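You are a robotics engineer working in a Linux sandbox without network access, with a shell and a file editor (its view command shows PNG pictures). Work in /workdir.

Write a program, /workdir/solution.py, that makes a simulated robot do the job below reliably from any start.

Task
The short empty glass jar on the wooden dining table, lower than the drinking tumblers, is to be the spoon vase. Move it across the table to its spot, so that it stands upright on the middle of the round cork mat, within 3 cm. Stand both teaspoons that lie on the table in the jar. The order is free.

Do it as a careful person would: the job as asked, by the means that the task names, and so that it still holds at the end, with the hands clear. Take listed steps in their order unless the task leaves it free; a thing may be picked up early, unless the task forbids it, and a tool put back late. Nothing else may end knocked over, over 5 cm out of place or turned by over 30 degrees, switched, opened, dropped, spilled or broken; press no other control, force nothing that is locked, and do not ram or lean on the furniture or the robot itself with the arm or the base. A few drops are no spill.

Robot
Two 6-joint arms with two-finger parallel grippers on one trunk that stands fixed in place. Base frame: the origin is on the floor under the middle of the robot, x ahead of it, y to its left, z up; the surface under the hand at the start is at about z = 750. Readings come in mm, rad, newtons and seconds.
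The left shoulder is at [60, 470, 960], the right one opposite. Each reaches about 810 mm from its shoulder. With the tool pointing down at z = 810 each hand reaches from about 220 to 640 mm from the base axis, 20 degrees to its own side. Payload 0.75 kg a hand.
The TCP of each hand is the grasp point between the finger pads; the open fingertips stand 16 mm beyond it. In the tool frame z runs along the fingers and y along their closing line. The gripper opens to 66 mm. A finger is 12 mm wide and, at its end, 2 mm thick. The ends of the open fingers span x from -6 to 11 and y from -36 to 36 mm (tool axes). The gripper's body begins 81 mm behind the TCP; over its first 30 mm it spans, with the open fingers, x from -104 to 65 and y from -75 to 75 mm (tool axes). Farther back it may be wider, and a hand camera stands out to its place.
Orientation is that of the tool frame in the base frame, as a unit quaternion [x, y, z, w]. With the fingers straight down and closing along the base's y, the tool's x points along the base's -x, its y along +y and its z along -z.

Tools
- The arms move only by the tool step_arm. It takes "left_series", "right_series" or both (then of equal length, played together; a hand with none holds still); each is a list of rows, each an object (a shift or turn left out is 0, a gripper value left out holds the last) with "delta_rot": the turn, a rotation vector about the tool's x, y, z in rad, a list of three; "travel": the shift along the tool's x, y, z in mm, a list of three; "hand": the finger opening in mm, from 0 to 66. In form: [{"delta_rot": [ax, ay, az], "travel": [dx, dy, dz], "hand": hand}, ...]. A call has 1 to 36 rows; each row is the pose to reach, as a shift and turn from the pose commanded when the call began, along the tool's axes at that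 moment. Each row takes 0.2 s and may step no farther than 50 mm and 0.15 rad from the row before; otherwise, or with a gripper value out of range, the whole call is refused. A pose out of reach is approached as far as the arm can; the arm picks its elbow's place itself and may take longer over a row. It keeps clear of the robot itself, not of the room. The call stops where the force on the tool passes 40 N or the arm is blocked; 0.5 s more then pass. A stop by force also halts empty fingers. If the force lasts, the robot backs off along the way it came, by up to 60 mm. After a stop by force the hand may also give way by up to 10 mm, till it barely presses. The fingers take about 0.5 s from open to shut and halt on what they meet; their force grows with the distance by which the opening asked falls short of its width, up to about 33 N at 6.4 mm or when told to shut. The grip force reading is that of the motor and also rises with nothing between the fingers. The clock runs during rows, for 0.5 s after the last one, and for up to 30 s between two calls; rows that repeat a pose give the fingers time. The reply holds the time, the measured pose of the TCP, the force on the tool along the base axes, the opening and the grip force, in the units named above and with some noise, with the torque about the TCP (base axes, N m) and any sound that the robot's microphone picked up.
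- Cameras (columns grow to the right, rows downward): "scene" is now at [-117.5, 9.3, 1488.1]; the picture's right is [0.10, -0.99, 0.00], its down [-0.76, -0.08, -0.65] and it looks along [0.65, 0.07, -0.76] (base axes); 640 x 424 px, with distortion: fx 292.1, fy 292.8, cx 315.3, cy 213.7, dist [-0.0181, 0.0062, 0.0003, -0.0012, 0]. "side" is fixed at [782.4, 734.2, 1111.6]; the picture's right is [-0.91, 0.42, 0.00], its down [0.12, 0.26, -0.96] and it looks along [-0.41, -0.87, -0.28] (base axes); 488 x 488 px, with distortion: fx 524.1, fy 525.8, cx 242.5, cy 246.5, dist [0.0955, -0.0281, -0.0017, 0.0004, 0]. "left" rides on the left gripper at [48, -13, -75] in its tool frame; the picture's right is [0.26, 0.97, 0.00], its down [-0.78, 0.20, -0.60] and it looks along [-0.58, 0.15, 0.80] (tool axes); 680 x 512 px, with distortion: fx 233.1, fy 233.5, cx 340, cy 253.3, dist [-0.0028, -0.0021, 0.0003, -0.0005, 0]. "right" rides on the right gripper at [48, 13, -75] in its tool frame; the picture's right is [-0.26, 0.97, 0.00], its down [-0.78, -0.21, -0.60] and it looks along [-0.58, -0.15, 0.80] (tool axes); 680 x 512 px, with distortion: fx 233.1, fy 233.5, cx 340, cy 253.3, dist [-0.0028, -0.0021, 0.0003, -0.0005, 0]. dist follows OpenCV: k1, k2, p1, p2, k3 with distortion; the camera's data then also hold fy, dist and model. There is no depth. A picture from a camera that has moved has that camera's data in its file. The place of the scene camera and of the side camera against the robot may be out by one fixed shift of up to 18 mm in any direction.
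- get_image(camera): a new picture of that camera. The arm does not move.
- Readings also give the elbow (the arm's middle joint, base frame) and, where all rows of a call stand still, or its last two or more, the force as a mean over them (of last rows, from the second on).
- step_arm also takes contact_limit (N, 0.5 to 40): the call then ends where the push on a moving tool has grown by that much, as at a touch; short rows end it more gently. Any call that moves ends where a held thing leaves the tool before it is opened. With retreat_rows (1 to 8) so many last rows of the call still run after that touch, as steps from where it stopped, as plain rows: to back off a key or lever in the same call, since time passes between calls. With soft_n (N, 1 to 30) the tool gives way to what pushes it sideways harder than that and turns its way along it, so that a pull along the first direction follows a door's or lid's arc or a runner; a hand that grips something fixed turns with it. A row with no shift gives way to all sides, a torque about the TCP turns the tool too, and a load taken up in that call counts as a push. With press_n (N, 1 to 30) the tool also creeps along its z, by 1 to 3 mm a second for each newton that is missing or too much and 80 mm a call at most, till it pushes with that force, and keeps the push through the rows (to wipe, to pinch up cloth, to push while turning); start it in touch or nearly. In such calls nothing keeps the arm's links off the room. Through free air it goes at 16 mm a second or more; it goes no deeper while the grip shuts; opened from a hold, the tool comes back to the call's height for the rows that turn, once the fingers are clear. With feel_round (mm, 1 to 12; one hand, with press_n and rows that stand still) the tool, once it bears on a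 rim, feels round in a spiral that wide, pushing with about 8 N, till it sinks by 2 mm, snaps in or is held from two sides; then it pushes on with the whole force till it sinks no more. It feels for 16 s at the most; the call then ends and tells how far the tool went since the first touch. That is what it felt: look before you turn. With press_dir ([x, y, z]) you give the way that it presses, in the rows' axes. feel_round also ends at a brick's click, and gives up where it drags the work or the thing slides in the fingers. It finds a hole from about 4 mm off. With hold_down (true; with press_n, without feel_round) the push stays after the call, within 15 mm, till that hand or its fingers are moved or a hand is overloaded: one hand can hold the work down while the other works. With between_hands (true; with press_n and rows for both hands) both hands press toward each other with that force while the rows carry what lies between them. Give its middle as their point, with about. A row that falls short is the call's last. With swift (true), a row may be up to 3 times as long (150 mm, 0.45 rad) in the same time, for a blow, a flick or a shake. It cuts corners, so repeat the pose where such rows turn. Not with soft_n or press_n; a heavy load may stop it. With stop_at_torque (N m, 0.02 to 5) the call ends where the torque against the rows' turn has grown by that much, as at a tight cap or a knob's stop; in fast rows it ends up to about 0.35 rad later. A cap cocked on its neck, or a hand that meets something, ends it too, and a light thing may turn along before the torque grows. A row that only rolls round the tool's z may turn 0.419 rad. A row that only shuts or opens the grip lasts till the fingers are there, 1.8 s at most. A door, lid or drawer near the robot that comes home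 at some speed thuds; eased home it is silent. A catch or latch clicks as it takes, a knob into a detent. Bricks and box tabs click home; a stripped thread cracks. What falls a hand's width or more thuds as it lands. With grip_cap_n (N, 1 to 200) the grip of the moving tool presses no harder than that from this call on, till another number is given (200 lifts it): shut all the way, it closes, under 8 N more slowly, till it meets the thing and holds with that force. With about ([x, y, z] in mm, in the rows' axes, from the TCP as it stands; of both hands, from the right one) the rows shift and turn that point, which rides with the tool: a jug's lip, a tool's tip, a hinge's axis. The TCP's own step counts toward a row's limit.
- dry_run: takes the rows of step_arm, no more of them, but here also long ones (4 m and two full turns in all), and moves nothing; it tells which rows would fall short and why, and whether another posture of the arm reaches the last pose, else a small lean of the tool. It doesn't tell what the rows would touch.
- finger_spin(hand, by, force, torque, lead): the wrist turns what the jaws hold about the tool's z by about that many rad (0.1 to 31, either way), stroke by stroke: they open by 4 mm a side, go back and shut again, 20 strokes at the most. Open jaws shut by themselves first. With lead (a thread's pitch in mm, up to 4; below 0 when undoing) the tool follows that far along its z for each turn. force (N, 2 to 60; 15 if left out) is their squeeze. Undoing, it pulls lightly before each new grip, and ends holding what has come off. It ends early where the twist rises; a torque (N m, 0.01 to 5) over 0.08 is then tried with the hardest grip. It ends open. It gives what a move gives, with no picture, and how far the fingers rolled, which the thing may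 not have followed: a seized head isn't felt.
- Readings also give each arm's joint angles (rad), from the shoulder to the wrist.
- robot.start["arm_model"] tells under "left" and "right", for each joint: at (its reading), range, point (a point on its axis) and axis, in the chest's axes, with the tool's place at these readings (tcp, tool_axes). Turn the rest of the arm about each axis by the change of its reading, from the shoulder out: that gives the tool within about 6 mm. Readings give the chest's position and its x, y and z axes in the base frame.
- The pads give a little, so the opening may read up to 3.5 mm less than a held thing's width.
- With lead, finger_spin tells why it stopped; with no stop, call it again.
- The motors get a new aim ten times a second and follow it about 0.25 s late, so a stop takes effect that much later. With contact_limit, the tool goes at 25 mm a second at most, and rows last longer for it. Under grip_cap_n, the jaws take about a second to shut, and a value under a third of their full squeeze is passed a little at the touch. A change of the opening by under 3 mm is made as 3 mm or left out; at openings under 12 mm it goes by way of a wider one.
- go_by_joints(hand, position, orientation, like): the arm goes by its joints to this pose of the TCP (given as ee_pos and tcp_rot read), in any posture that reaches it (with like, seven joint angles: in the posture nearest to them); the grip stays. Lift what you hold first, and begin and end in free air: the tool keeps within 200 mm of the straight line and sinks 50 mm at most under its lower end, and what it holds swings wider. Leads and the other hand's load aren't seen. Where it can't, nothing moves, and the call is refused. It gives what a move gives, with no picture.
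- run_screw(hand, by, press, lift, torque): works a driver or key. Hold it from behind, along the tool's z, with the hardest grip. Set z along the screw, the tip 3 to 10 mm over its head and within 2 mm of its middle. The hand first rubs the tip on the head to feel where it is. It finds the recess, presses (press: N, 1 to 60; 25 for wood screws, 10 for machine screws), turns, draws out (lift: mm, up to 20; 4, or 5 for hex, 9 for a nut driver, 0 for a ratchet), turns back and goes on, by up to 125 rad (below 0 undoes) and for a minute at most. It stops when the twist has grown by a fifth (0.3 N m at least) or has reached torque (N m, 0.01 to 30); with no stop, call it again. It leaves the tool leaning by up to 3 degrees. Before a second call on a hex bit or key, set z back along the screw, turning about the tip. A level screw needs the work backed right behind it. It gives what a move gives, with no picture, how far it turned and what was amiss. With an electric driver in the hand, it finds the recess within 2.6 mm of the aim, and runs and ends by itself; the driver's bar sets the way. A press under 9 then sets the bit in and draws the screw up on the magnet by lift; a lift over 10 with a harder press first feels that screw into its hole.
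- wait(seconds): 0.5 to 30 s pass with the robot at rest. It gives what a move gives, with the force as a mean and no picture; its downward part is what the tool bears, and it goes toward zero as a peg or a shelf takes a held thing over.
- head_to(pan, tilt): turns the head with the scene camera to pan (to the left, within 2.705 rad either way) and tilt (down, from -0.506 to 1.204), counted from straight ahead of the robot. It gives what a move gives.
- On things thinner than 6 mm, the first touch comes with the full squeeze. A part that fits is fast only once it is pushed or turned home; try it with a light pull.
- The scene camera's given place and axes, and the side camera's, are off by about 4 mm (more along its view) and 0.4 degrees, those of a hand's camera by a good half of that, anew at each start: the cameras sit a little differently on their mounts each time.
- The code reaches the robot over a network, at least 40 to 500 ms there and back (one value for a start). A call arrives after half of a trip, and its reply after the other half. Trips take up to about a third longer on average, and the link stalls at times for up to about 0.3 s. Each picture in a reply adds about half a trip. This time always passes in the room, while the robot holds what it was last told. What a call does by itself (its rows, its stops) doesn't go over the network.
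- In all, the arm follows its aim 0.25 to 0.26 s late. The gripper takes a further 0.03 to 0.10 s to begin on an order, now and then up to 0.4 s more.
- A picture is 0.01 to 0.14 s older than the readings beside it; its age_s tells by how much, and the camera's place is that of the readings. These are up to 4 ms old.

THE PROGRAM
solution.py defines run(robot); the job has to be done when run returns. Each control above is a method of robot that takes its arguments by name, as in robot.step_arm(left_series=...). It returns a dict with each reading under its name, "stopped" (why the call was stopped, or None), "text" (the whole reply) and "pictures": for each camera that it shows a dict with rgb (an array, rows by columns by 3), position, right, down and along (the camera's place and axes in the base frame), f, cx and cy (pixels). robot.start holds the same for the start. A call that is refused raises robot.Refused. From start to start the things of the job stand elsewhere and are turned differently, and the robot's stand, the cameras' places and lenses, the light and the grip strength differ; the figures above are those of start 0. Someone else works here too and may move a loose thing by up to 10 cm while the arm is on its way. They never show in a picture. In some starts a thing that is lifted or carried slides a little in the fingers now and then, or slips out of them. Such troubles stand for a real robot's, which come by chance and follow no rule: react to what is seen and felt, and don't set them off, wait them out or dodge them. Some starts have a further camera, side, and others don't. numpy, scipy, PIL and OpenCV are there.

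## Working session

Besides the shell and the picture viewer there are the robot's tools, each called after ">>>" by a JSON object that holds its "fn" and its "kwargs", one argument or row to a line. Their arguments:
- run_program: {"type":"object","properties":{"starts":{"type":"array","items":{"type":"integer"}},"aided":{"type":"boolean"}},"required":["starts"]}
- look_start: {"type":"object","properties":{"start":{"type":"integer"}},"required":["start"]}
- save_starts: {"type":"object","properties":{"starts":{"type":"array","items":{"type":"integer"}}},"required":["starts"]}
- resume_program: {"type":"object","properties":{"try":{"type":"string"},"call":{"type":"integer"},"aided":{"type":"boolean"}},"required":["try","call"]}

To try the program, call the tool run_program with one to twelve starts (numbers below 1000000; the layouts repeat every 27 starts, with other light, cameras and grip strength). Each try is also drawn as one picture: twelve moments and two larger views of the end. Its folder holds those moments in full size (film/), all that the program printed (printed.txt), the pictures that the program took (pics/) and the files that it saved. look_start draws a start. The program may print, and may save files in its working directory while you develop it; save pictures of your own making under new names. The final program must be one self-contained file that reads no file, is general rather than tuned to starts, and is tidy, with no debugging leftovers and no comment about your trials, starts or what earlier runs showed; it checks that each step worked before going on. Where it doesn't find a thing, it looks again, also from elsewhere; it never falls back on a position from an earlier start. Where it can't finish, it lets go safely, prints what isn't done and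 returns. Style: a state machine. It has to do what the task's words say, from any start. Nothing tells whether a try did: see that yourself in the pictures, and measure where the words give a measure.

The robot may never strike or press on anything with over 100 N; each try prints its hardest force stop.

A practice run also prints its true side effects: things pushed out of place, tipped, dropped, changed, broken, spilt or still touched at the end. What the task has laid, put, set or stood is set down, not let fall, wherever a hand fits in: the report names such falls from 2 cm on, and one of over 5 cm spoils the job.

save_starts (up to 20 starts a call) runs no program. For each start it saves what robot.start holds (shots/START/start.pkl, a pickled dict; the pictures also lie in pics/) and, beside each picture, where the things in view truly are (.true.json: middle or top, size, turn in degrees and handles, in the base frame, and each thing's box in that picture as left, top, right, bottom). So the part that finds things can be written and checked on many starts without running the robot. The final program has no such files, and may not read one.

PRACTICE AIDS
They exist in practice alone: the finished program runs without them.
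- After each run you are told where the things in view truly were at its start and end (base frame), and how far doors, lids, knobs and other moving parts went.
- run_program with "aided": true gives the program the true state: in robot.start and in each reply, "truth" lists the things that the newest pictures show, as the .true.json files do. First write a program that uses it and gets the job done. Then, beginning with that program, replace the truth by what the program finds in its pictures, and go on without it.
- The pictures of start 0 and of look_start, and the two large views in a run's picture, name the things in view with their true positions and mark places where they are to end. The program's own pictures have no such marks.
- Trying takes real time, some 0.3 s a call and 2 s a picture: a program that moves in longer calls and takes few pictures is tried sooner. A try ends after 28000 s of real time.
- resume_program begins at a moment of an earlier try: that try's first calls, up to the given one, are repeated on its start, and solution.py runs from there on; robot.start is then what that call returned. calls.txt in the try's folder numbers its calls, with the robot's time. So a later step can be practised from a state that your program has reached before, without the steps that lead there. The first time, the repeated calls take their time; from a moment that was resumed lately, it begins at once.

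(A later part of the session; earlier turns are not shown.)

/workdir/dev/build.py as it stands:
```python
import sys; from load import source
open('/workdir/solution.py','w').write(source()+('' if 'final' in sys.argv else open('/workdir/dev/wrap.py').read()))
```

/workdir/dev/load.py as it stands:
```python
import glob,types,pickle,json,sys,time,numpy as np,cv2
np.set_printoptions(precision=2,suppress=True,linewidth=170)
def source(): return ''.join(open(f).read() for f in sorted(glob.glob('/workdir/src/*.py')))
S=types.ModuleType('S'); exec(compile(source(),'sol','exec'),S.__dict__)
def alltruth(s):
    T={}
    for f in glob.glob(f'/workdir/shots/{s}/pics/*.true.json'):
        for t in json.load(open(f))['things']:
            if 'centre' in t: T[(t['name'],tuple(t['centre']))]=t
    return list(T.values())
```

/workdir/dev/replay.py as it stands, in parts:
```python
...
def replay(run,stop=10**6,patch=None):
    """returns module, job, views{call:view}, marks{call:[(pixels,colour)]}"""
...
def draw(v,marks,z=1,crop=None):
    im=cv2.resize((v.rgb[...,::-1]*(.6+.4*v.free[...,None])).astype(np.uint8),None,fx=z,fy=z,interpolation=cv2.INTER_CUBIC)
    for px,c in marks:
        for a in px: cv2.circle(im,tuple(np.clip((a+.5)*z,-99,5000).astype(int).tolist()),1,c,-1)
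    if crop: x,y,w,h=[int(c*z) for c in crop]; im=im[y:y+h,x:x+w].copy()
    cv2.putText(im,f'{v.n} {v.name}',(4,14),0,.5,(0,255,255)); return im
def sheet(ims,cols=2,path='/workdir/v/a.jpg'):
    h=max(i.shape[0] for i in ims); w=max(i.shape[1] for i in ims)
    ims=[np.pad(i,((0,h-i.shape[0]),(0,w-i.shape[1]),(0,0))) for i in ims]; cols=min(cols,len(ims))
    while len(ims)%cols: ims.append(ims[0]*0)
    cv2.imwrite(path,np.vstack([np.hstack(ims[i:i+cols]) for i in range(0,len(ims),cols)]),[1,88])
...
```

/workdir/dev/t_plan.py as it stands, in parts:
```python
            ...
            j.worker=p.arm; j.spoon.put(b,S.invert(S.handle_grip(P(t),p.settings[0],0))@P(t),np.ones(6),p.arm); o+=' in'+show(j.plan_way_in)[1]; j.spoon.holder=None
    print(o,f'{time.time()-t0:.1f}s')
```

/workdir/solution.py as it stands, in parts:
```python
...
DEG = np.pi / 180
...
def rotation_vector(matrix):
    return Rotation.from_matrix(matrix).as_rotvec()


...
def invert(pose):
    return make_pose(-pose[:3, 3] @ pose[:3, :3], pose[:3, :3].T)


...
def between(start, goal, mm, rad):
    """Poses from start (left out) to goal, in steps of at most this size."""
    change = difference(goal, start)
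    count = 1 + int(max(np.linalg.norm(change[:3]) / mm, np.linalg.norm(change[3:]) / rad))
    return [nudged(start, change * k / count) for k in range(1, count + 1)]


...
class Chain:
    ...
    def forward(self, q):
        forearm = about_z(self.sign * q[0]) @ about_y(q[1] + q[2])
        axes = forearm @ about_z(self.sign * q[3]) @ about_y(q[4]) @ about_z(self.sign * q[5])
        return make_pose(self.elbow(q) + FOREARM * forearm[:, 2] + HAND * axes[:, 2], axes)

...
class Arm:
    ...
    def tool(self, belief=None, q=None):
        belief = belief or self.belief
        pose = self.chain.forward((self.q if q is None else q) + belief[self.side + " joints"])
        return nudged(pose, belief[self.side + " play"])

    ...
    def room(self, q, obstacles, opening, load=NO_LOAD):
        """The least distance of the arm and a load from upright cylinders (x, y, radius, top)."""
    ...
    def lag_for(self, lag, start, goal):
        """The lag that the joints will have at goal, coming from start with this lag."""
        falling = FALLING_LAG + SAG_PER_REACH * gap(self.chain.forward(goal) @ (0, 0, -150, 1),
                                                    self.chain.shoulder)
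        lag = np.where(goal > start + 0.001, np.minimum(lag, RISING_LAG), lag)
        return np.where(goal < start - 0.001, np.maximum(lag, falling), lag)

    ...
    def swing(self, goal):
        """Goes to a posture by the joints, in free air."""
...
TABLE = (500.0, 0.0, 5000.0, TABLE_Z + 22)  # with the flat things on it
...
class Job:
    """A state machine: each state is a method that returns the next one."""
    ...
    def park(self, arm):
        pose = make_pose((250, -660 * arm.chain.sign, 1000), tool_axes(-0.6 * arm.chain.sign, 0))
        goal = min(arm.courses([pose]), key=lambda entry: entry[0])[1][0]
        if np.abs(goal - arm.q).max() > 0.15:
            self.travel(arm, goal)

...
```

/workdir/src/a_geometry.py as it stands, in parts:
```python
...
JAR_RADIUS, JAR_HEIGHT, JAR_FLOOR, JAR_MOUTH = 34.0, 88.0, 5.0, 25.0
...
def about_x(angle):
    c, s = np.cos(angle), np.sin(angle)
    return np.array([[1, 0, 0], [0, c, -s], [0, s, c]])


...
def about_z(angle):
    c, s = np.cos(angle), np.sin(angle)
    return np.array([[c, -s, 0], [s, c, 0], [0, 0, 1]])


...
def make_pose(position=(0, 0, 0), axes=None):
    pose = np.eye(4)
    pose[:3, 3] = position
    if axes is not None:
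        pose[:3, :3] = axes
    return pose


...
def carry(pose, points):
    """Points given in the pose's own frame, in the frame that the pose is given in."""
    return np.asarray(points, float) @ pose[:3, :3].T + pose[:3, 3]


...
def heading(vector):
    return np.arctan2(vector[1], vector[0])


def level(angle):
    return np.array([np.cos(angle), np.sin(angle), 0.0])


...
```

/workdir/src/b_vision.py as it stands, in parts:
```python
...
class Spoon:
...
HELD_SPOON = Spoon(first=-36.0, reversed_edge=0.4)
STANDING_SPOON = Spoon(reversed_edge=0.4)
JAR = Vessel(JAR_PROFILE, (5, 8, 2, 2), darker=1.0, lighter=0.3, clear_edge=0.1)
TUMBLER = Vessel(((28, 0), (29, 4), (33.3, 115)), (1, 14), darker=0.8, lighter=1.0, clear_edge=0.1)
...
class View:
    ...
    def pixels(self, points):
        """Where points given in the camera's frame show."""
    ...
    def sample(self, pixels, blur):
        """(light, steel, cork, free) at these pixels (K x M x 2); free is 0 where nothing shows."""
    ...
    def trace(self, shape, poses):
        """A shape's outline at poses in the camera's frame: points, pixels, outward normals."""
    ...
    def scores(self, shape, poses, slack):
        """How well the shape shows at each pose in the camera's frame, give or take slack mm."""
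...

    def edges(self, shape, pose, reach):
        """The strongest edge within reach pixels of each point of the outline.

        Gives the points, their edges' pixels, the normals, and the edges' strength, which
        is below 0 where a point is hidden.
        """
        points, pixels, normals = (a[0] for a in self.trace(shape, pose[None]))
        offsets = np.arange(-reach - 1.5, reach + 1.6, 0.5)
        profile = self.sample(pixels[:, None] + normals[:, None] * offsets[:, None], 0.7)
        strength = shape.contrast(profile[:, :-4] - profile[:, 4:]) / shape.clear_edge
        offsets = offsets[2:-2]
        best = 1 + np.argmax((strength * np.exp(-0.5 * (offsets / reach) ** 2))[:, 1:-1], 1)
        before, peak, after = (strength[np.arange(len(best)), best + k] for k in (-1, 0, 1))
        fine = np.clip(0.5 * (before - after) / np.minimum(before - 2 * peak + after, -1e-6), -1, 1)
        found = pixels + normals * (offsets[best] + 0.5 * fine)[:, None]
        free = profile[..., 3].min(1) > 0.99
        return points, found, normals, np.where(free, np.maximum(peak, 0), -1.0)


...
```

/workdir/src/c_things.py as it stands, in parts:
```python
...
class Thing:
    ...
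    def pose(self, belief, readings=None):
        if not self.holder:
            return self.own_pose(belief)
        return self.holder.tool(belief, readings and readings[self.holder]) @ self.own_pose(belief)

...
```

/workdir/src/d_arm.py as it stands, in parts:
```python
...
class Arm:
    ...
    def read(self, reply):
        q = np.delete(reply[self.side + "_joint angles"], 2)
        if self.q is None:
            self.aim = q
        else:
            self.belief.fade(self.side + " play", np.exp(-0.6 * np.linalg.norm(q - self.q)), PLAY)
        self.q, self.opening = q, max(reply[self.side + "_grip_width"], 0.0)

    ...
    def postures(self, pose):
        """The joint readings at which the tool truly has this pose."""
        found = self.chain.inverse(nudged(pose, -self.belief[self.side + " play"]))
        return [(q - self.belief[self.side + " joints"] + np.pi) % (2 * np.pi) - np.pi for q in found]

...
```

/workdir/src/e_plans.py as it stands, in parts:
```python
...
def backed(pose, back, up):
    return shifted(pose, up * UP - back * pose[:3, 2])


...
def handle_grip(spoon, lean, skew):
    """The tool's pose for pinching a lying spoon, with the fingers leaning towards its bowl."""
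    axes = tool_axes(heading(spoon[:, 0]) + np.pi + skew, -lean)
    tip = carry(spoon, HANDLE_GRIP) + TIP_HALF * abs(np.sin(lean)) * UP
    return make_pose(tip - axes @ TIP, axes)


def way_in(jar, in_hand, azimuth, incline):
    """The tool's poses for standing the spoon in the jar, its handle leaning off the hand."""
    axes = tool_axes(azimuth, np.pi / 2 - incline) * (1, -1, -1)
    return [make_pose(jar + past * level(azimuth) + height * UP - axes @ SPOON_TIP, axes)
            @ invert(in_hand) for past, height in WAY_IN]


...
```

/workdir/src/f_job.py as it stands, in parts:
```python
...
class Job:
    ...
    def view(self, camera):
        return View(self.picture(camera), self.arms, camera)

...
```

View /workdir/v/a.jpg

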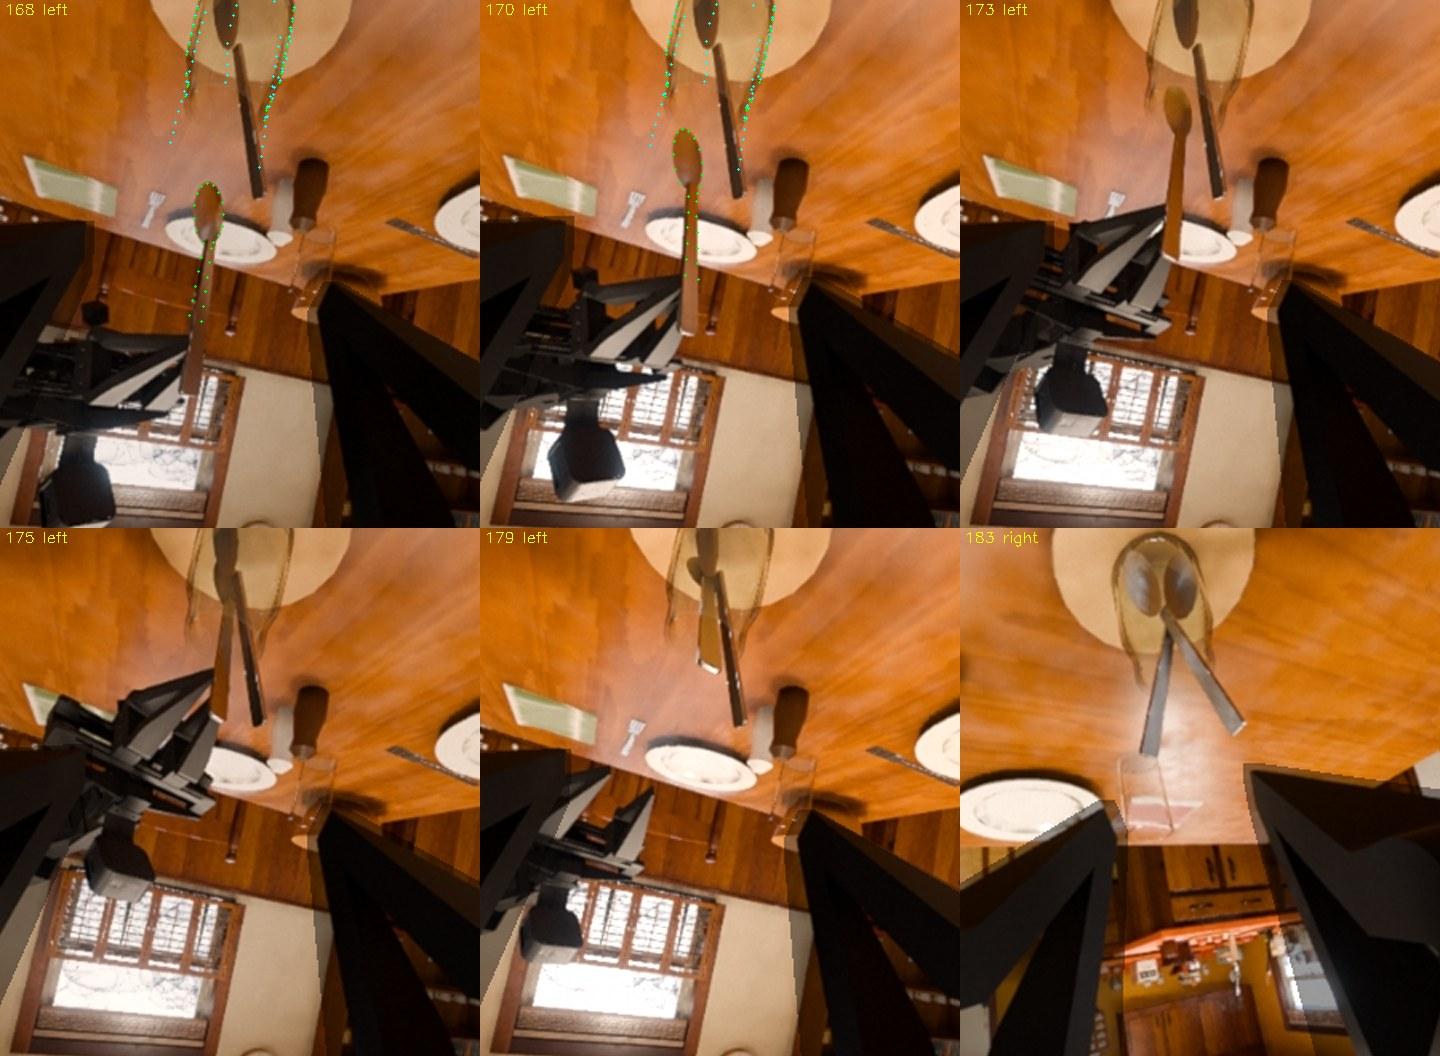

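```bash
cd /workdir && cat > /tmp/test_swing.py <<'E'

def swing2(self, goal):
    lag = self.lag_for(self.q - self.aim, self.q, goal)
    way = np.linspace(self.aim, goal - lag, 2 + int(np.abs(goal - self.q).max() / 0.09))
    aims = [self.chain.forward(self.aim)]
    for q in way[1:]:
        aims += between(aims[-1], self.chain.forward(q), 48.0, 0.14)
    for first in range(0, len(aims) - 1, 35):
        rows = [{"travel": row[:3, 3].tolist(), "delta_rot": rotation_vector(row[:3, :3]).tolist()}
                for row in invert(aims[first]) @ np.array(aims[first + 1:first + 36])]
        r = self.robot.step_arm(**{self.side + "_series": rows + rows[-1:]})
        self.on_reply(r)
        if r['stopped']:
            self.aim = self.q; return r['stopped'][:80]
    self.aim = way[-1]
    return len(aims), r['t'], r['text'].split('head pan')[-1][20:160].replace('\n',' ')
def run(robot):
    j = Job(robot); out=[]
    for arm in sorted(j.arms.values(), key=lambda arm: arm.chain.sign * arm.tool()[1, 3]): j.park(arm)
    rng=np.random.default_rng(0)
    for arm in j.arms.values():
        for k in range(14):
            while True:
                g=np.array([rng.uniform(10,50),rng.uniform(-5,25),rng.uniform(60,95),rng.uniform(-100,100),rng.uniform(15,70)*(-1)**(k+1),rng.uniform(-130,130)])*DEG
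                if min(arm.room(q,[TABLE[:3]+(900,)],66) for q in np.linspace(arm.q,g,12))>20: break
            q0=arm.q.copy(); r=swing2(arm,g)
            out.append(f'{arm.side[0]} {np.round(q0/DEG).astype(int)} -> {np.round(g/DEG).astype(int)} err {np.round((arm.q-g)/DEG).astype(int)} {r}')
            if np.abs(arm.q-g).max()>.2: arm.aim=arm.q; arm.swing(arm.q+0.0)
        j.park(arm)
    open('log.txt','w').write('\n'.join(out)+'\n')
E
python3 dev/build.py final && cat /tmp/test_swing.py >> solution.py
```

```text
(no output)
```

>>> {"fn": "run_program", "kwargs": {
  "starts": [5],
  "aided": true
}}

```text
start 5: the program ran to its end; ended at 215 s after 46 calls; force stops 0; side effects: none; picture: runs/009_start5/film.png
truly, at the start (base frame, mm): empty jelly jar middle [651.0, -299.0, 794.0], turned -141.0 degrees; cork trivet middle [485.0, 5.0, 756.0], turned -109.0 degrees; teaspoon middle [531.0, 247.0, 753.0], turned -161.0 degrees; teaspoon middle [449.0, -218.0, 753.0], turned 116.0 degrees; napkin middle [360.0, -550.0, 752.0], its own corners [[436.0, -627.0, 751.0], [437.0, -620.0, 752.0], [431.0, -622.0, 753.0], [430.0, -623.0, 754.0]], 26% lying open; fork middle [500.0, -530.0, 752.0], turned 90.0 degrees
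truly, at the end (base frame, mm): empty jelly jar middle [651.0, -299.0, 794.0], turned -141.0 degrees; cork trivet middle [485.0, 5.0, 756.0], turned -109.0 degrees; teaspoon middle [531.0, 247.0, 753.0], turned -161.0 degrees; teaspoon middle [449.0, -218.0, 753.0], turned 116.0 degrees; napkin middle [360.0, -550.0, 752.0], its own corners [[436.0, -627.0, 751.0], [437.0, -620.0, 752.0], [431.0, -622.0, 753.0], [430.0, -623.0, 754.0]], 26% lying open; fork middle [500.0, -530.0, 752.0], turned 90.0 degrees
```

```bash
cd /workdir && cat runs/009_start5/log.txt | sed 's/  */ /g' | cut -c1-220
```

```text
l [-45 -16 118 0 77 -11] -> [ 35 3 61 -97 -60 107] err [ 0 -1 0 0 0 0] (44, 16.1, '9]')
l [ 35 3 62 -97 -60 107] -> [ 34 17 79 87 60 -129] err [0 0 0 0 0 0] (47, 26.9, '9]')
l [ 34 17 79 87 60 -129] -> [ 44 -4 86 -65 -62 11] err [ 0 0 0 -1 0 0] (31, 33.7, '9]')
l [ 44 -4 85 -65 -63 11] -> [ 22 8 61 -75 52 38] err [0 0 0 0 0 0] (24, 39.1, '9]')
l [ 22 8 61 -75 52 38] -> [ 35 7 95 96 -53 39] err [0 0 0 0 0 0] (35, 46.8, '9]')
l [ 34 6 95 96 -53 39] -> [ 38 7 65 44 44 -49] err [0 0 0 0 0 0] (39, 56.0, '9]')
l [ 38 7 65 44 44 -50] -> [ 29 22 93 -28 -46 -46] err [0 0 0 0 1 0] (19, 60.4, '9]')
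l [ 30 22 93 -29 -46 -46] -> [34 5 74 78 27 32] err [0 0 0 0 0 0] (43, 70.5, '9]')
l [34 5 74 78 28 32] -> [ 13 20 88 -52 -63 -115] err [0 0 0 0 0 0] (59, 83.7, '9]')
l [ 13 20 88 -52 -63 -115] -> [ 23 0 76 59 28 -116] err [0 0 0 0 0 0] (23, 88.8, '9]')
l [ 24 0 76 59 28 -116] -> [ 26 1 63 16 -31 45] err [ 0 0 0 -1 0 1] (33, 96.1, '9]')
l [ 26 1 63 15 -31 46] -> [ 18 23 73 -79 50 111] err [0 0 0 1 0 0] (20, 100.7, '9]')
l [ 18 23 72 -78 50 111] -> [ 28 24 77 -15 -49 129] err [0 0 0 0 0 0] (21, 105.5, '9]')
l [ 28 24 78 -15 -49 129] -> [48 9 87 -1 44 74] err [0 0 0 0 0 0] (20, 110.1, '9]')
r [-45 -17 118 0 77 -11] -> [ 27 17 85 86 -21 60] err [0 0 0 1 0 0] (21, 118.3, '9]')
r [ 27 17 85 87 -21 59] -> [ 47 24 61 73 69 119] err [ 0 0 0 -1 0 0] (19, 122.7, '9]')
r [ 47 24 61 72 69 119] -> [ 16 24 91 64 -41 -70] err [ 0 1 0 -1 0 1] (38, 131.7, '9]')
r [ 16 25 91 64 -41 -69] -> [ 42 23 69 8 39 112] err [0 0 0 0 0 0] (37, 140.5, '9]')
r [ 42 23 69 8 39 112] -> [ 12 17 82 -94 -55 -126] err [ 0 0 0 -1 0 0] (48, 151.5, '9]')
r [ 12 17 81 -95 -55 -126] -> [ 40 10 93 -87 61 -113] err [0 0 0 1 0 0] (24, 156.9, '9]')
r [ 40 10 93 -86 61 -113] -> [ 24 8 94 12 -29 -67] err [0 0 0 1 0 0] (37, 165.7, '9]')
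r [ 24 8 94 13 -29 -67] -> [ 46 2 64 -42 47 14] err [0 0 0 0 0 0] (17, 169.7, '9]')
r [ 45 2 65 -42 47 14] -> [ 42 12 70 -17 -60 33] err [0 0 0 0 0 0] (22, 174.7, '9]')
r [ 42 12 70 -17 -60 33] -> [ 48 6 79 19 62 -92] err [ 0 0 0 1 0 -1] (26, 180.5, '9]')
r [ 48 6 80 19 62 -93] -> [ 26 22 62 65 -38 86] err [ 0 0 0 1 0 -1] (36, 188.3, '9]')
r [ 26 23 61 66 -38 85] -> [10 6 63 31 30 53] err [ 0 0 0 -1 0 0] (15, 191.9, '9]')
r [10 6 63 30 30 53] -> [ 48 -1 90 -88 -36 -18] err [0 0 0 0 0 0] (43, 201.9, '9]')
r [ 48 -1 90 -89 -36 -18] -> [ 30 24 87 -38 30 94] err [0 0 0 0 0 0] (45, 212.3, '9]')
```

```bash
cd /workdir && cat > /tmp/x.py <<'E'
import sys; sys.path.insert(0,'dev')
from load import *
for s in range(27):
    T=alltruth(s); g=lambda k:[t for t in T if k in t['name']]
    f=lambda t,y=False:f"({t['centre'][0]:.0f},{t['centre'][1]:.0f}"+(f" {t['yaw']:.0f})" if y else ")")
    print(s,'mat',f(g('triv')[0]),'jar',f(g('jar')[0]),'sp',*[f(t,1) for t in g('spoon')],'sh',*[f(t) for t in g('shaker')],'tu',*[f(t) for t in g('tumbler')])
print({t['name'] for s in range(27) for t in alltruth(s)})
E
python3 /tmp/x.py; python3 dev/t_plan.py 0 27
```

```text
0 mat (616,-47) jar (579,-223) sp (595,241 110) (452,-275 -54) sh tu
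1 mat (598,-49) jar (661,-281) sp (607,146 -89) (464,-160 88) sh tu
2 mat (436,-15) jar (468,-442) sp (407,240 -32) (386,-208 157) sh (518,-320) (518,-260) tu
3 mat (415,-65) jar (375,-340) sp (364,140 -35) (367,-190 180) sh (567,-210) (567,-270) tu
4 mat (476,-96) jar (450,-380) sp (430,165 56) (390,-240 180) sh (590,-320) (590,-260) tu
5 mat (485,5) jar (651,-299) sp (531,247 -161) (449,-218 116) sh tu
6 mat (409,-119) jar (388,-371) sp (489,21 -10) (427,-281 -19) sh (600,-352) (600,-292) tu
7 mat (483,113) jar (566,-284) sp (467,323 -92) (471,-163 -17) sh tu
8 mat (523,-11) jar (625,-200) sp (613,308 -130) (421,-306 -14) sh tu
9 mat (550,-34) jar (528,-334) sp (629,177 -71) (467,-203 156) sh tu
10 mat (424,-103) jar (446,-381) sp (521,110 -57) (571,-369 99) sh (650,-375) (650,-315) tu
11 mat (551,-61) jar (634,-338) sp (562,213 -19) (542,-231 -2) sh tu
12 mat (369,-103) jar (376,-353) sp (393,49 179) (480,-315 97) sh (600,-341) (600,-281) tu
13 mat (538,-22) jar (455,-325) sp (416,269 -59) (387,-190 180) sh (587,-270) (587,-210) tu
14 mat (531,-45) jar (653,-327) sp (508,184 101) (452,-307 141) sh tu
15 mat (487,18) jar (570,-239) sp (481,224 -157) (435,-171 -165) sh tu
16 mat (440,33) jar (427,-299) sp (490,223 -84) (472,-174 171) sh (602,-210) tu
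17 mat (529,-40) jar (553,-354) sp (514,209 103) (474,-207 -167) sh (651,-320) (651,-260) tu
18 mat (468,40) jar (476,-324) sp (409,205 -66) (511,-190 7) sh tu
19 mat (610,-80) jar (473,-377) sp (508,132 -146) (337,-178 10) sh (671,-270) (671,-210) tu
20 mat (575,29) jar (498,-316) sp (569,350 163) (618,-154 -167) sh tu
21 mat (433,-66) jar (493,-421) sp (513,130 -30) (512,-255 65) sh (623,-270) (623,-210) tu
22 mat (384,-31) jar (396,-335) sp (503,165 103) (336,-267 2) sh (546,-270) (546,-210) tu
23 mat (399,-77) jar (427,-406) sp (542,156 15) (443,-264 -166) sh (600,-321) (600,-261) tu
24 mat (457,-52) jar (543,-310) sp (514,150 81) (389,-269 -120) sh tu
25 mat (448,-50) jar (441,-328) sp (471,156 29) (370,-208 171) sh (532,-260) tu
26 mat (376,-52) jar (506,-199) sp (511,202 -132) (387,-228 -101) sh (581,-270) (581,-210) tu
{'window stand', 'napkin', 'salt shaker', 'fork', 'cork trivet', 'empty jelly jar', 'supper plate', 'teaspoon', 'pepper shaker'}
 0 jar r c3 r99 45 55 | spoon r c1 r99 8 0 in r c4 r91 61 12 | spoon l c9 r99 -20 0 in FAIL 0.7s
 1 jar r c2 r99 38 32 | spoon r c1 r99 8 0 in r c3 r91 68 12 | spoon l c5 r99 24 4 in l c11 r99 -56 4 0.7s
 2 jar r c1 r56 24 34 | spoon r c2 r25 -4 0 in r c1 r68 50 12 | spoon l c5 r99 8 8 in l c3 r91 -34 12 0.9s
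 3 jar r c2 r99 24 52 | spoon r c27 r10 -36 8 in r c8 r15 43 20 | spoon l c2 r99 8 0 in l c3 r85 -38 8 0.9s
 4 jar r c1 r78 24 43 | spoon r c8 r18 -16 4 in r c1 r47 42 12 | spoon l c1 r80 8 0 in l c4 r91 -78 12 0.9s
 5 jar r c1 r99 31 16 | spoon r c1 r99 8 0 in r c3 r85 30 8 | spoon l c2 r99 -4 0 in l c1 r68 -42 12 0.9s
 6 jar r c2 r99 24 47 | spoon r c8 r10 8 0 in r c2 r91 27 12 | spoon l c5 r21 24 -4 in l c3 r99 -71 12 0.8s
 7 jar r c6 r99 45 65 | spoon r c1 r99 8 0 in r c5 r85 36 8 | spoon l c1 r99 8 0 in l c2 r91 -22 12 0.9s
 8 jar r c1 r99 31 26 | spoon r c1 r99 8 0 in r c3 r85 27 8 | spoon l c8 r99 -16 0 in l c1 r47 -46 12 0.7s
 9 jar r c2 r99 31 46 | spoon r c1 r55 4 0 in r c3 r83 24 12 | spoon l c3 r99 20 0 in l c4 r99 -64 8 0.8s
10 jar r c1 r99 24 43 | spoon r c3 r24 20 -4 in r c3 r99 81 12 | spoon l c1 r99 8 0 in l c3 r91 -88 12 0.8s
11 jar r c1 r99 31 28 | spoon r c1 r45 8 0 in r c3 r85 22 8 | spoon l c2 r99 12 0 in l c6 r92 -71 8 0.8s
12 jar r c2 r99 24 50 | spoon r c1 r27 12 0 in r c2 r98 32 12 | spoon l c4 r26 -4 0 in l c2 r68 -50 12 0.8s
13 jar r c2 r45 31 50 | spoon r c1 r26 4 0 in r c3 r83 25 12 | spoon l c1 r99 4 0 in l c3 r77 -28 8 0.8s
14 jar r c1 r99 31 14 | spoon r c1 r99 8 0 in r c3 r91 24 12 | spoon l c3 r25 -8 0 in l c2 r61 -36 12 0.8s
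15 jar r c1 r99 31 39 | spoon r c1 r31 4 0 in r c3 r83 31 12 | spoon l c1 r99 4 0 in l c2 r83 -29 12 0.8s
16 jar r c2 r99 31 55 | spoon r c2 r25 -4 0 in r c2 r68 47 12 | spoon l c1 r99 8 0 in l c2 r91 -31 12 0.9s
17 jar r c1 r56 31 43 | spoon r c5 r17 -8 0 in r c1 r61 43 12 | spoon l c2 r35 -4 0 in l c2 r68 -35 12 0.8s
18 jar r c2 r99 31 49 | spoon r c1 r99 8 0 in r c3 r85 33 8 | spoon l c1 r99 8 0 in l c3 r91 -29 12 0.8s
19 jar r c3 r59 38 58 | spoon r c1 r99 8 0 in r c3 r66 65 12 | spoon l c5 r99 -8 0 in l c7 r50 -45 4 0.8s
20 jar r c6 r99 45 64 | spoon r c19 r49 -36 0 in FAIL | spoon l c3 r99 -8 0 in l c2 r61 -41 12 0.7s
21 jar r c1 r99 24 36 | spoon r c1 r61 8 0 in r c2 r91 29 12 | spoon l c2 r90 8 4 in l c3 r85 -37 8 0.8s
22 jar r c2 r99 24 52 | spoon r c1 r99 4 0 in r c2 r83 42 12 | spoon l c4 r66 -8 0 in l c1 r61 -57 12 0.9s
23 jar r c1 r99 24 40 | spoon r c2 r27 -4 0 in r c1 r68 49 12 | spoon l c1 r83 12 0 in l c3 r98 -94 12 0.8s
24 jar r c1 r99 24 18 | spoon r c3 r24 -8 0 in r c1 r61 46 12 | spoon l c6 r26 -16 0 in l c1 r47 -53 12 0.8s
25 jar r c1 r52 24 50 | spoon r c2 r30 -4 0 in r c1 r68 47 12 | spoon l c1 r34 8 0 in l c3 r85 -35 8 0.9s
26 jar r c1 r30 24 31 | spoon r c12 r25 -28 0 in r c2 r32 53 16 | spoon l c2 r99 4 0 in l c2 r83 -41 12 0.9s
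```

```bash
cd /workdir && cat > /tmp/x.py <<'E'
import sys; sys.path.insert(0,'dev')
from load import *
class R:
    class Refused(Exception): pass
R.start=pickle.load(open(f'shots/0/start.pkl','rb')); j=S.Job(R); D=S.DEG
for side,jar,lean in (('right',(575,29,762),-36),('left',(616,-47,762),-20),('left',(616,-47,762),8)):
    arm=j.arms[side]; jar=np.array(jar,float); sp=S.make_pose((500,0,750)); ih=S.invert(S.handle_grip(sp,lean*D,0))@sp
    for inc in (-10,0,12,20):
        poses=S.way_in(jar,ih,S.heading(jar-arm.chain.shoulder),inc*D); poses+=[S.backed(poses[-1],70,25)]
        print(side,lean,inc,[np.round(min(arm.postures(p),key=lambda q:abs(q[3]))[1:5]/D).astype(int).tolist() if arm.postures(p) else None for p in poses],np.round(poses[3][:3,3]),np.round(poses[3][:3,2],2))
E
python3 /tmp/x.py
```

```text
right -36 -10 [[64, 63, 0, -83], [68, 61, 0, -84], [74, 56, 0, -86], [82, 51, 0, -89], [78, 67, 0, -101]] [538.  -7. 885.] [0.5  0.48 0.72]
right -36 0 [[59, 66, 0, -71], [63, 64, 0, -73], [69, 61, 0, -76], [76, 58, 0, -79], [70, 77, 0, -93]] [552.   7. 889.] [0.58 0.56 0.59]
right -36 12 [[55, 66, 0, -55], [59, 65, 0, -58], [64, 63, 0, -61], [70, 61, 0, -65], [62, 84, 0, -79]] [570.  24. 889.] [0.66 0.64 0.41]
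right -36 20 [[54, 64, 0, -43], [57, 63, 0, -46], [62, 62, 0, -50], [68, 61, 0, -55], [57, 85, 0, -68]] [582.  36. 887.] [0.69 0.67 0.28]
left -20 -10 [[59, 63, 0, -62], [62, 62, 0, -64], [68, 59, 0, -67], [74, 56, 0, -70], [67, 78, 0, -85]] [577. -11. 889.] [ 0.63 -0.59  0.5 ]
left -20 0 [[56, 61, 0, -47], [59, 61, 0, -49], [64, 59, 0, -53], [70, 58, 0, -58], [59, 82, 0, -72]] [593. -25. 893.] [ 0.69 -0.64  0.34]
left -20 12 [[55, 53, 0, -27], [58, 54, 0, -30], [62, 54, 0, -34], [67, 54, 0, -39], [53, 82, 0, -53]] [612. -43. 894.] [ 0.73 -0.67  0.14]
left -20 20 [[58, 44, 0, -11], [60, 45, 0, -15], [63, 46, 0, -20], [67, 48, 0, -25], [50, 79, 0, -39]] [624. -55. 891.] [ 0.73 -0.68  0.  ]
left 8 -10 [[43, 73, 0, -28], [45, 74, 0, -31], [50, 75, 0, -36], [55, 76, 0, -42], [42, 98, 0, -52]] [578. -12. 897.] [ 0.73 -0.68  0.03]
left 8 0 [[45, 62, 0, -8], [47, 63, 0, -12], [50, 65, 0, -17], [54, 68, 0, -24], [39, 92, 0, -32]] [594. -27. 901.] [ 0.73 -0.67 -0.14]
left 8 12 [[54, 35, 0, 20], [55, 40, 0, 15], [56, 45, 0, 9], [58, 51, 0, 1], [39, 78, 0, -7]] [614. -46. 901.] [ 0.69 -0.64 -0.34]
left 8 20 [None, None, None, [68, 28, 0, 23], [44, 63, 0, 11]] [628. -58. 898.] [ 0.65 -0.6  -0.47]
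```

```bash
cd /workdir && cat > dev/t_stand.py <<'E'
from replay import *
run=sys.argv[1]; ns=[int(a) for a in sys.argv[2].split(',')]
M,j,V,K=replay(run,max(ns)); D=M.DEG
def leaning():
    P=[]
    for a in np.arange(0,360,5)*D:
        for back in (4,12,20,27):
            for side in (-14,-7,0,7,14):
                if np.hypot(back,side)>28: continue
                tip=M.about_z(a)@(-back,side,M.JAR_FLOOR+1); rim=M.about_z(a)@(M.JAR_MOUTH-2,0,M.JAR_HEIGHT)
                x=(tip-rim)/np.linalg.norm(tip-rim); y=np.cross(M.level(a),x); y/=np.linalg.norm(y)
                for roll in np.arange(-60,91,30)*D:
                    R=np.c_[x,y,np.cross(x,y)]@M.about_x(roll)
                    P.append(M.make_pose(tip-R@M.SPOON_TIP,R))
    return np.array(P)
P0=leaning(); print(len(P0))
ims=[]
for n in ns:
    v=V[n]; b=v.belief0; P=P0.copy(); P[:,:3,3]+=j.jar.pose(b)[:3,3]; C=M.invert(v.pose(b))@P
    sc=v.scores(M.STANDING_SPOON,C,2.5); top=P[:,:3,3]-60*P[:,:3,0]; px=v.pixels(M.carry(M.invert(v.pose(b)),top)); mk=[];o=[]
    for k in range(3):
        i=np.argmax(sc); o.append(f'{sc[i]:.2f} {np.round(P[i,:3,3])}'); mk.append((v.trace(M.STANDING_SPOON,C[i][None])[1][0],[(0,255,0),(255,255,0),(255,0,255)][k]))
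        sc[np.linalg.norm(px-px[i],axis=1)<14]=0
    print(n,v.name,*o,'truth',[t['centre'] for t in v.truth.get('teaspoon',[])])
    ims.append(draw(v,mk,2,(220,10,240,240)))
sheet(ims,3)
E
python3 dev/t_stand.py 008_start1 92,115,117,162,179,183 2>&1 | tail -8
```

```text
Setback: the right arm stopped in row 7 (right hand): the held thing left the tool; the commanded pose is now the measured one.
7776
92 right 0.24 [591. -44. 829.] 0.23 [608. -53. 837.] 0.23 [610. -46. 831.] truth [[613.0, 147.0, 822.0], [464.0, -160.0, 753.0]]
115 right 0.36 [612. -44. 835.] 0.33 [599. -50. 833.] 0.27 [595. -48. 831.] truth [[610.0, -49.0, 829.0], [464.0, -160.0, 753.0]]
117 left 0.48 [612. -37. 833.] 0.37 [594. -34. 831.] 0.34 [617. -33. 835.] truth [[610.0, -49.0, 829.0], [464.0, -160.0, 753.0]]
162 left 0.41 [613. -40. 836.] 0.31 [606. -31. 832.] 0.26 [602. -24. 837.] truth [[610.0, -49.0, 829.0], [468.0, -177.0, 824.0]]
179 left 0.37 [612. -38. 836.] 0.32 [603. -26. 835.] 0.31 [596. -30. 831.] truth [[611.0, -48.0, 829.0], [596.0, -41.0, 830.0]]
183 right 0.46 [593. -28. 830.] 0.43 [588. -38. 832.] 0.37 [583. -42. 837.] truth [[611.0, -48.0, 829.0], [596.0, -41.0, 830.0]]
```

View /workdir/v/a.jpg

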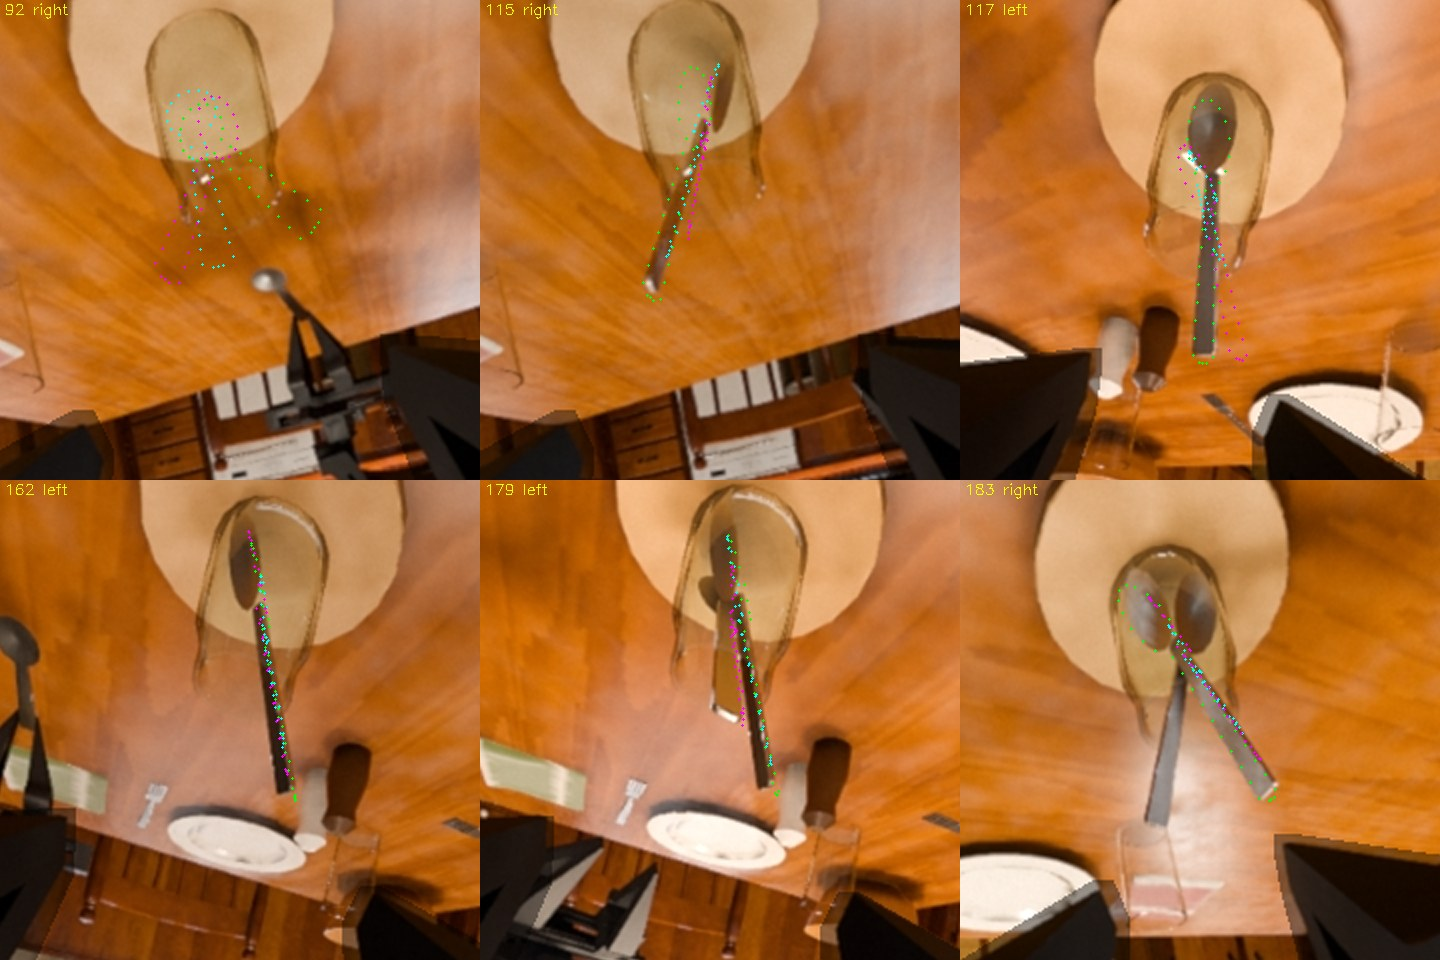

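```bash
cd /workdir && python3 dev/replay.py 008_start1 122,188 6 "(285,140,90,90)" 2 | tail -1
```

```text
 250.8 #188 cpu 33.520285834
```

View /workdir/v/a.jpg

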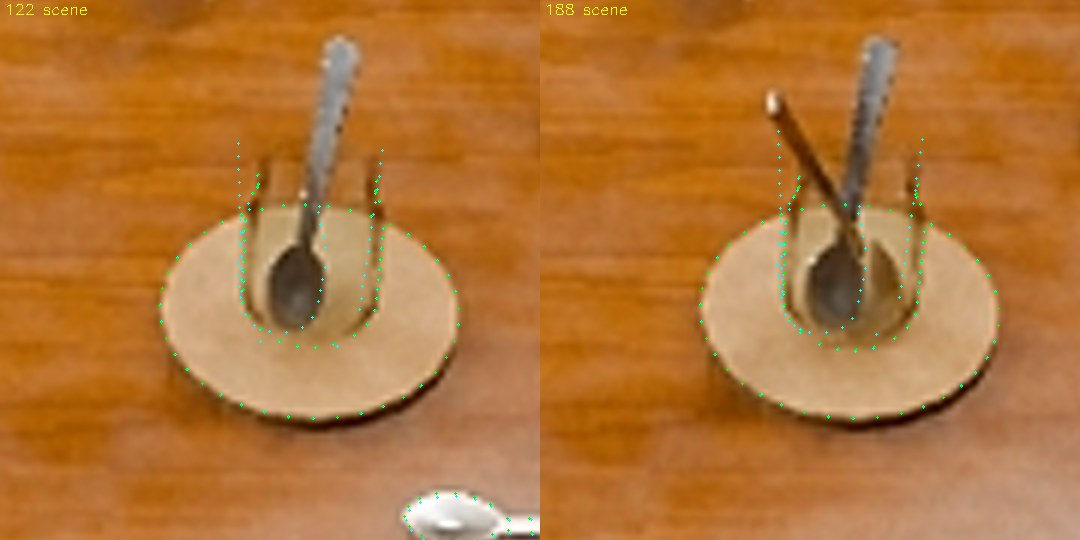

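```bash
cd /workdir && python3 - <<'E'
import re
p='src/b_vision.py'; s=open(p).read()
s=s.replace("STANDING_SPOON = Spoon(reversed_edge=0.4)\n","")
s=s.replace('''    def edges(self, shape, pose, reach):''','''    def bars(self, lines):
        """How well a narrow bar shows along lines of points (K x M x 3) in the camera's frame.

        Gives the points' pixels, the support at each, and a bar's half width in pixels.
        """
        pixels = self.pixels(lines)
        along = pixels[:, -1:] - pixels[:, :1]
        half = Spoon.END_WIDTH * self.focal[0] / np.median(lines[..., 2]) + 1.5
        across = half * along[..., ::-1] * (1, -1) / (np.linalg.norm(along, axis=-1, keepdims=True) + 1e-6)
        middle, left, right = (self.sample(pixels + k * across, half / 6) for k in (0, 1, -1))
        ridge = np.sqrt(np.maximum(np.sum((middle - left)[..., :3] * (middle - right)[..., :3], -1), 0))
        return pixels, np.tanh((ridge / 0.2) ** 2) * (np.minimum(left, right)[..., 3] > 0.99), half

    def edges(self, shape, pose, reach):''')
s+='''

def leaning_handles():
    """Points along the handle, top first, for each way that a spoon can lean in the jar."""
    tips = [(x, y, JAR_FLOOR) for x in range(-28, 1, 4) for y in range(-20, 21, 4) if np.hypot(x, y) < 29]
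    lines = []
    for tip, rim in itertools.product(np.array(tips), (JAR_MOUTH - 6, JAR_MOUTH - 2)):
        along = (rim, 0, JAR_HEIGHT) - tip
        lines.append(tip + np.outer(np.linspace(138, 55, 14), along / np.linalg.norm(along)))
    return np.concatenate([lines @ about_z(angle).T for angle in np.arange(0, 360, 4) * DEG])


def standing_handles(views, belief, foot):
    """The handles that several views show leaning in a jar at foot, as (score, points)."""
    lines = foot + leaning_handles()
    bars = [view.bars(carry(invert(view.pose(belief)), lines)) for view in views]
    for _ in range(3):
        scores = np.mean([support.mean(1) for _, support, _ in bars], 0)
        best = np.argmax(scores)
        yield float(scores[best]), lines[best]
        for pixels, support, half in bars:
            support *= np.linalg.norm(pixels[:, :, None] - pixels[best], axis=-1).min(-1) > half
'''
open(p,'w').write(s)
E
cat > dev/t_stand.py <<'E'
from replay import *
run=sys.argv[1]; G=[[int(a) for a in g.split(',')] for g in sys.argv[2:]]
M,j,V,K=replay(run,max(map(max,G))); ims=[]
for g in G:
    b=V[max(g)].belief0; t0=time.time(); H=list(M.standing_handles([V[n] for n in g],b,j.jar.pose(b)[:3,3]))
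    print(g,*[f'{s:.2f} {np.round(l[0])}' for s,l in H],f'{time.time()-t0:.1f}s')
    for n in g:
        v=V[n]; T=M.invert(v.pose(b)); c=v.pixels(M.carry(T,j.jar.pose(b)[:3,3]+[0,0,70])); r=45 if n and v.name=='scene' else 110
        ims.append(draw(v,[(v.pixels(M.carry(T,l)),c_) for (s,l),c_ in zip(H,[(0,255,0),(255,255,0),(255,0,255)])],170/r,(max(c[0]-r,0),max(c[1]-r,0),2*r,2*r)))
sheet(ims,3)
E
python3 dev/t_stand.py 008_start1 92,71 115,117,122 179,183,188 2>&1 | tail -4
```

```text
The jar is on the mat, with both teaspoons.
[92, 71] 0.29 [557. -43. 886.] 0.27 [616. -79. 887.] 0.19 [588.  -4. 897.] 0.7s
[115, 117, 122] 0.97 [641. -51. 891.] 0.36 [560. -45. 893.] 0.29 [636. -30. 897.] 0.9s
[179, 183, 188] 0.99 [641. -49. 886.] 0.74 [597.  -1. 891.] 0.35 [563. -53. 897.] 0.9s
```

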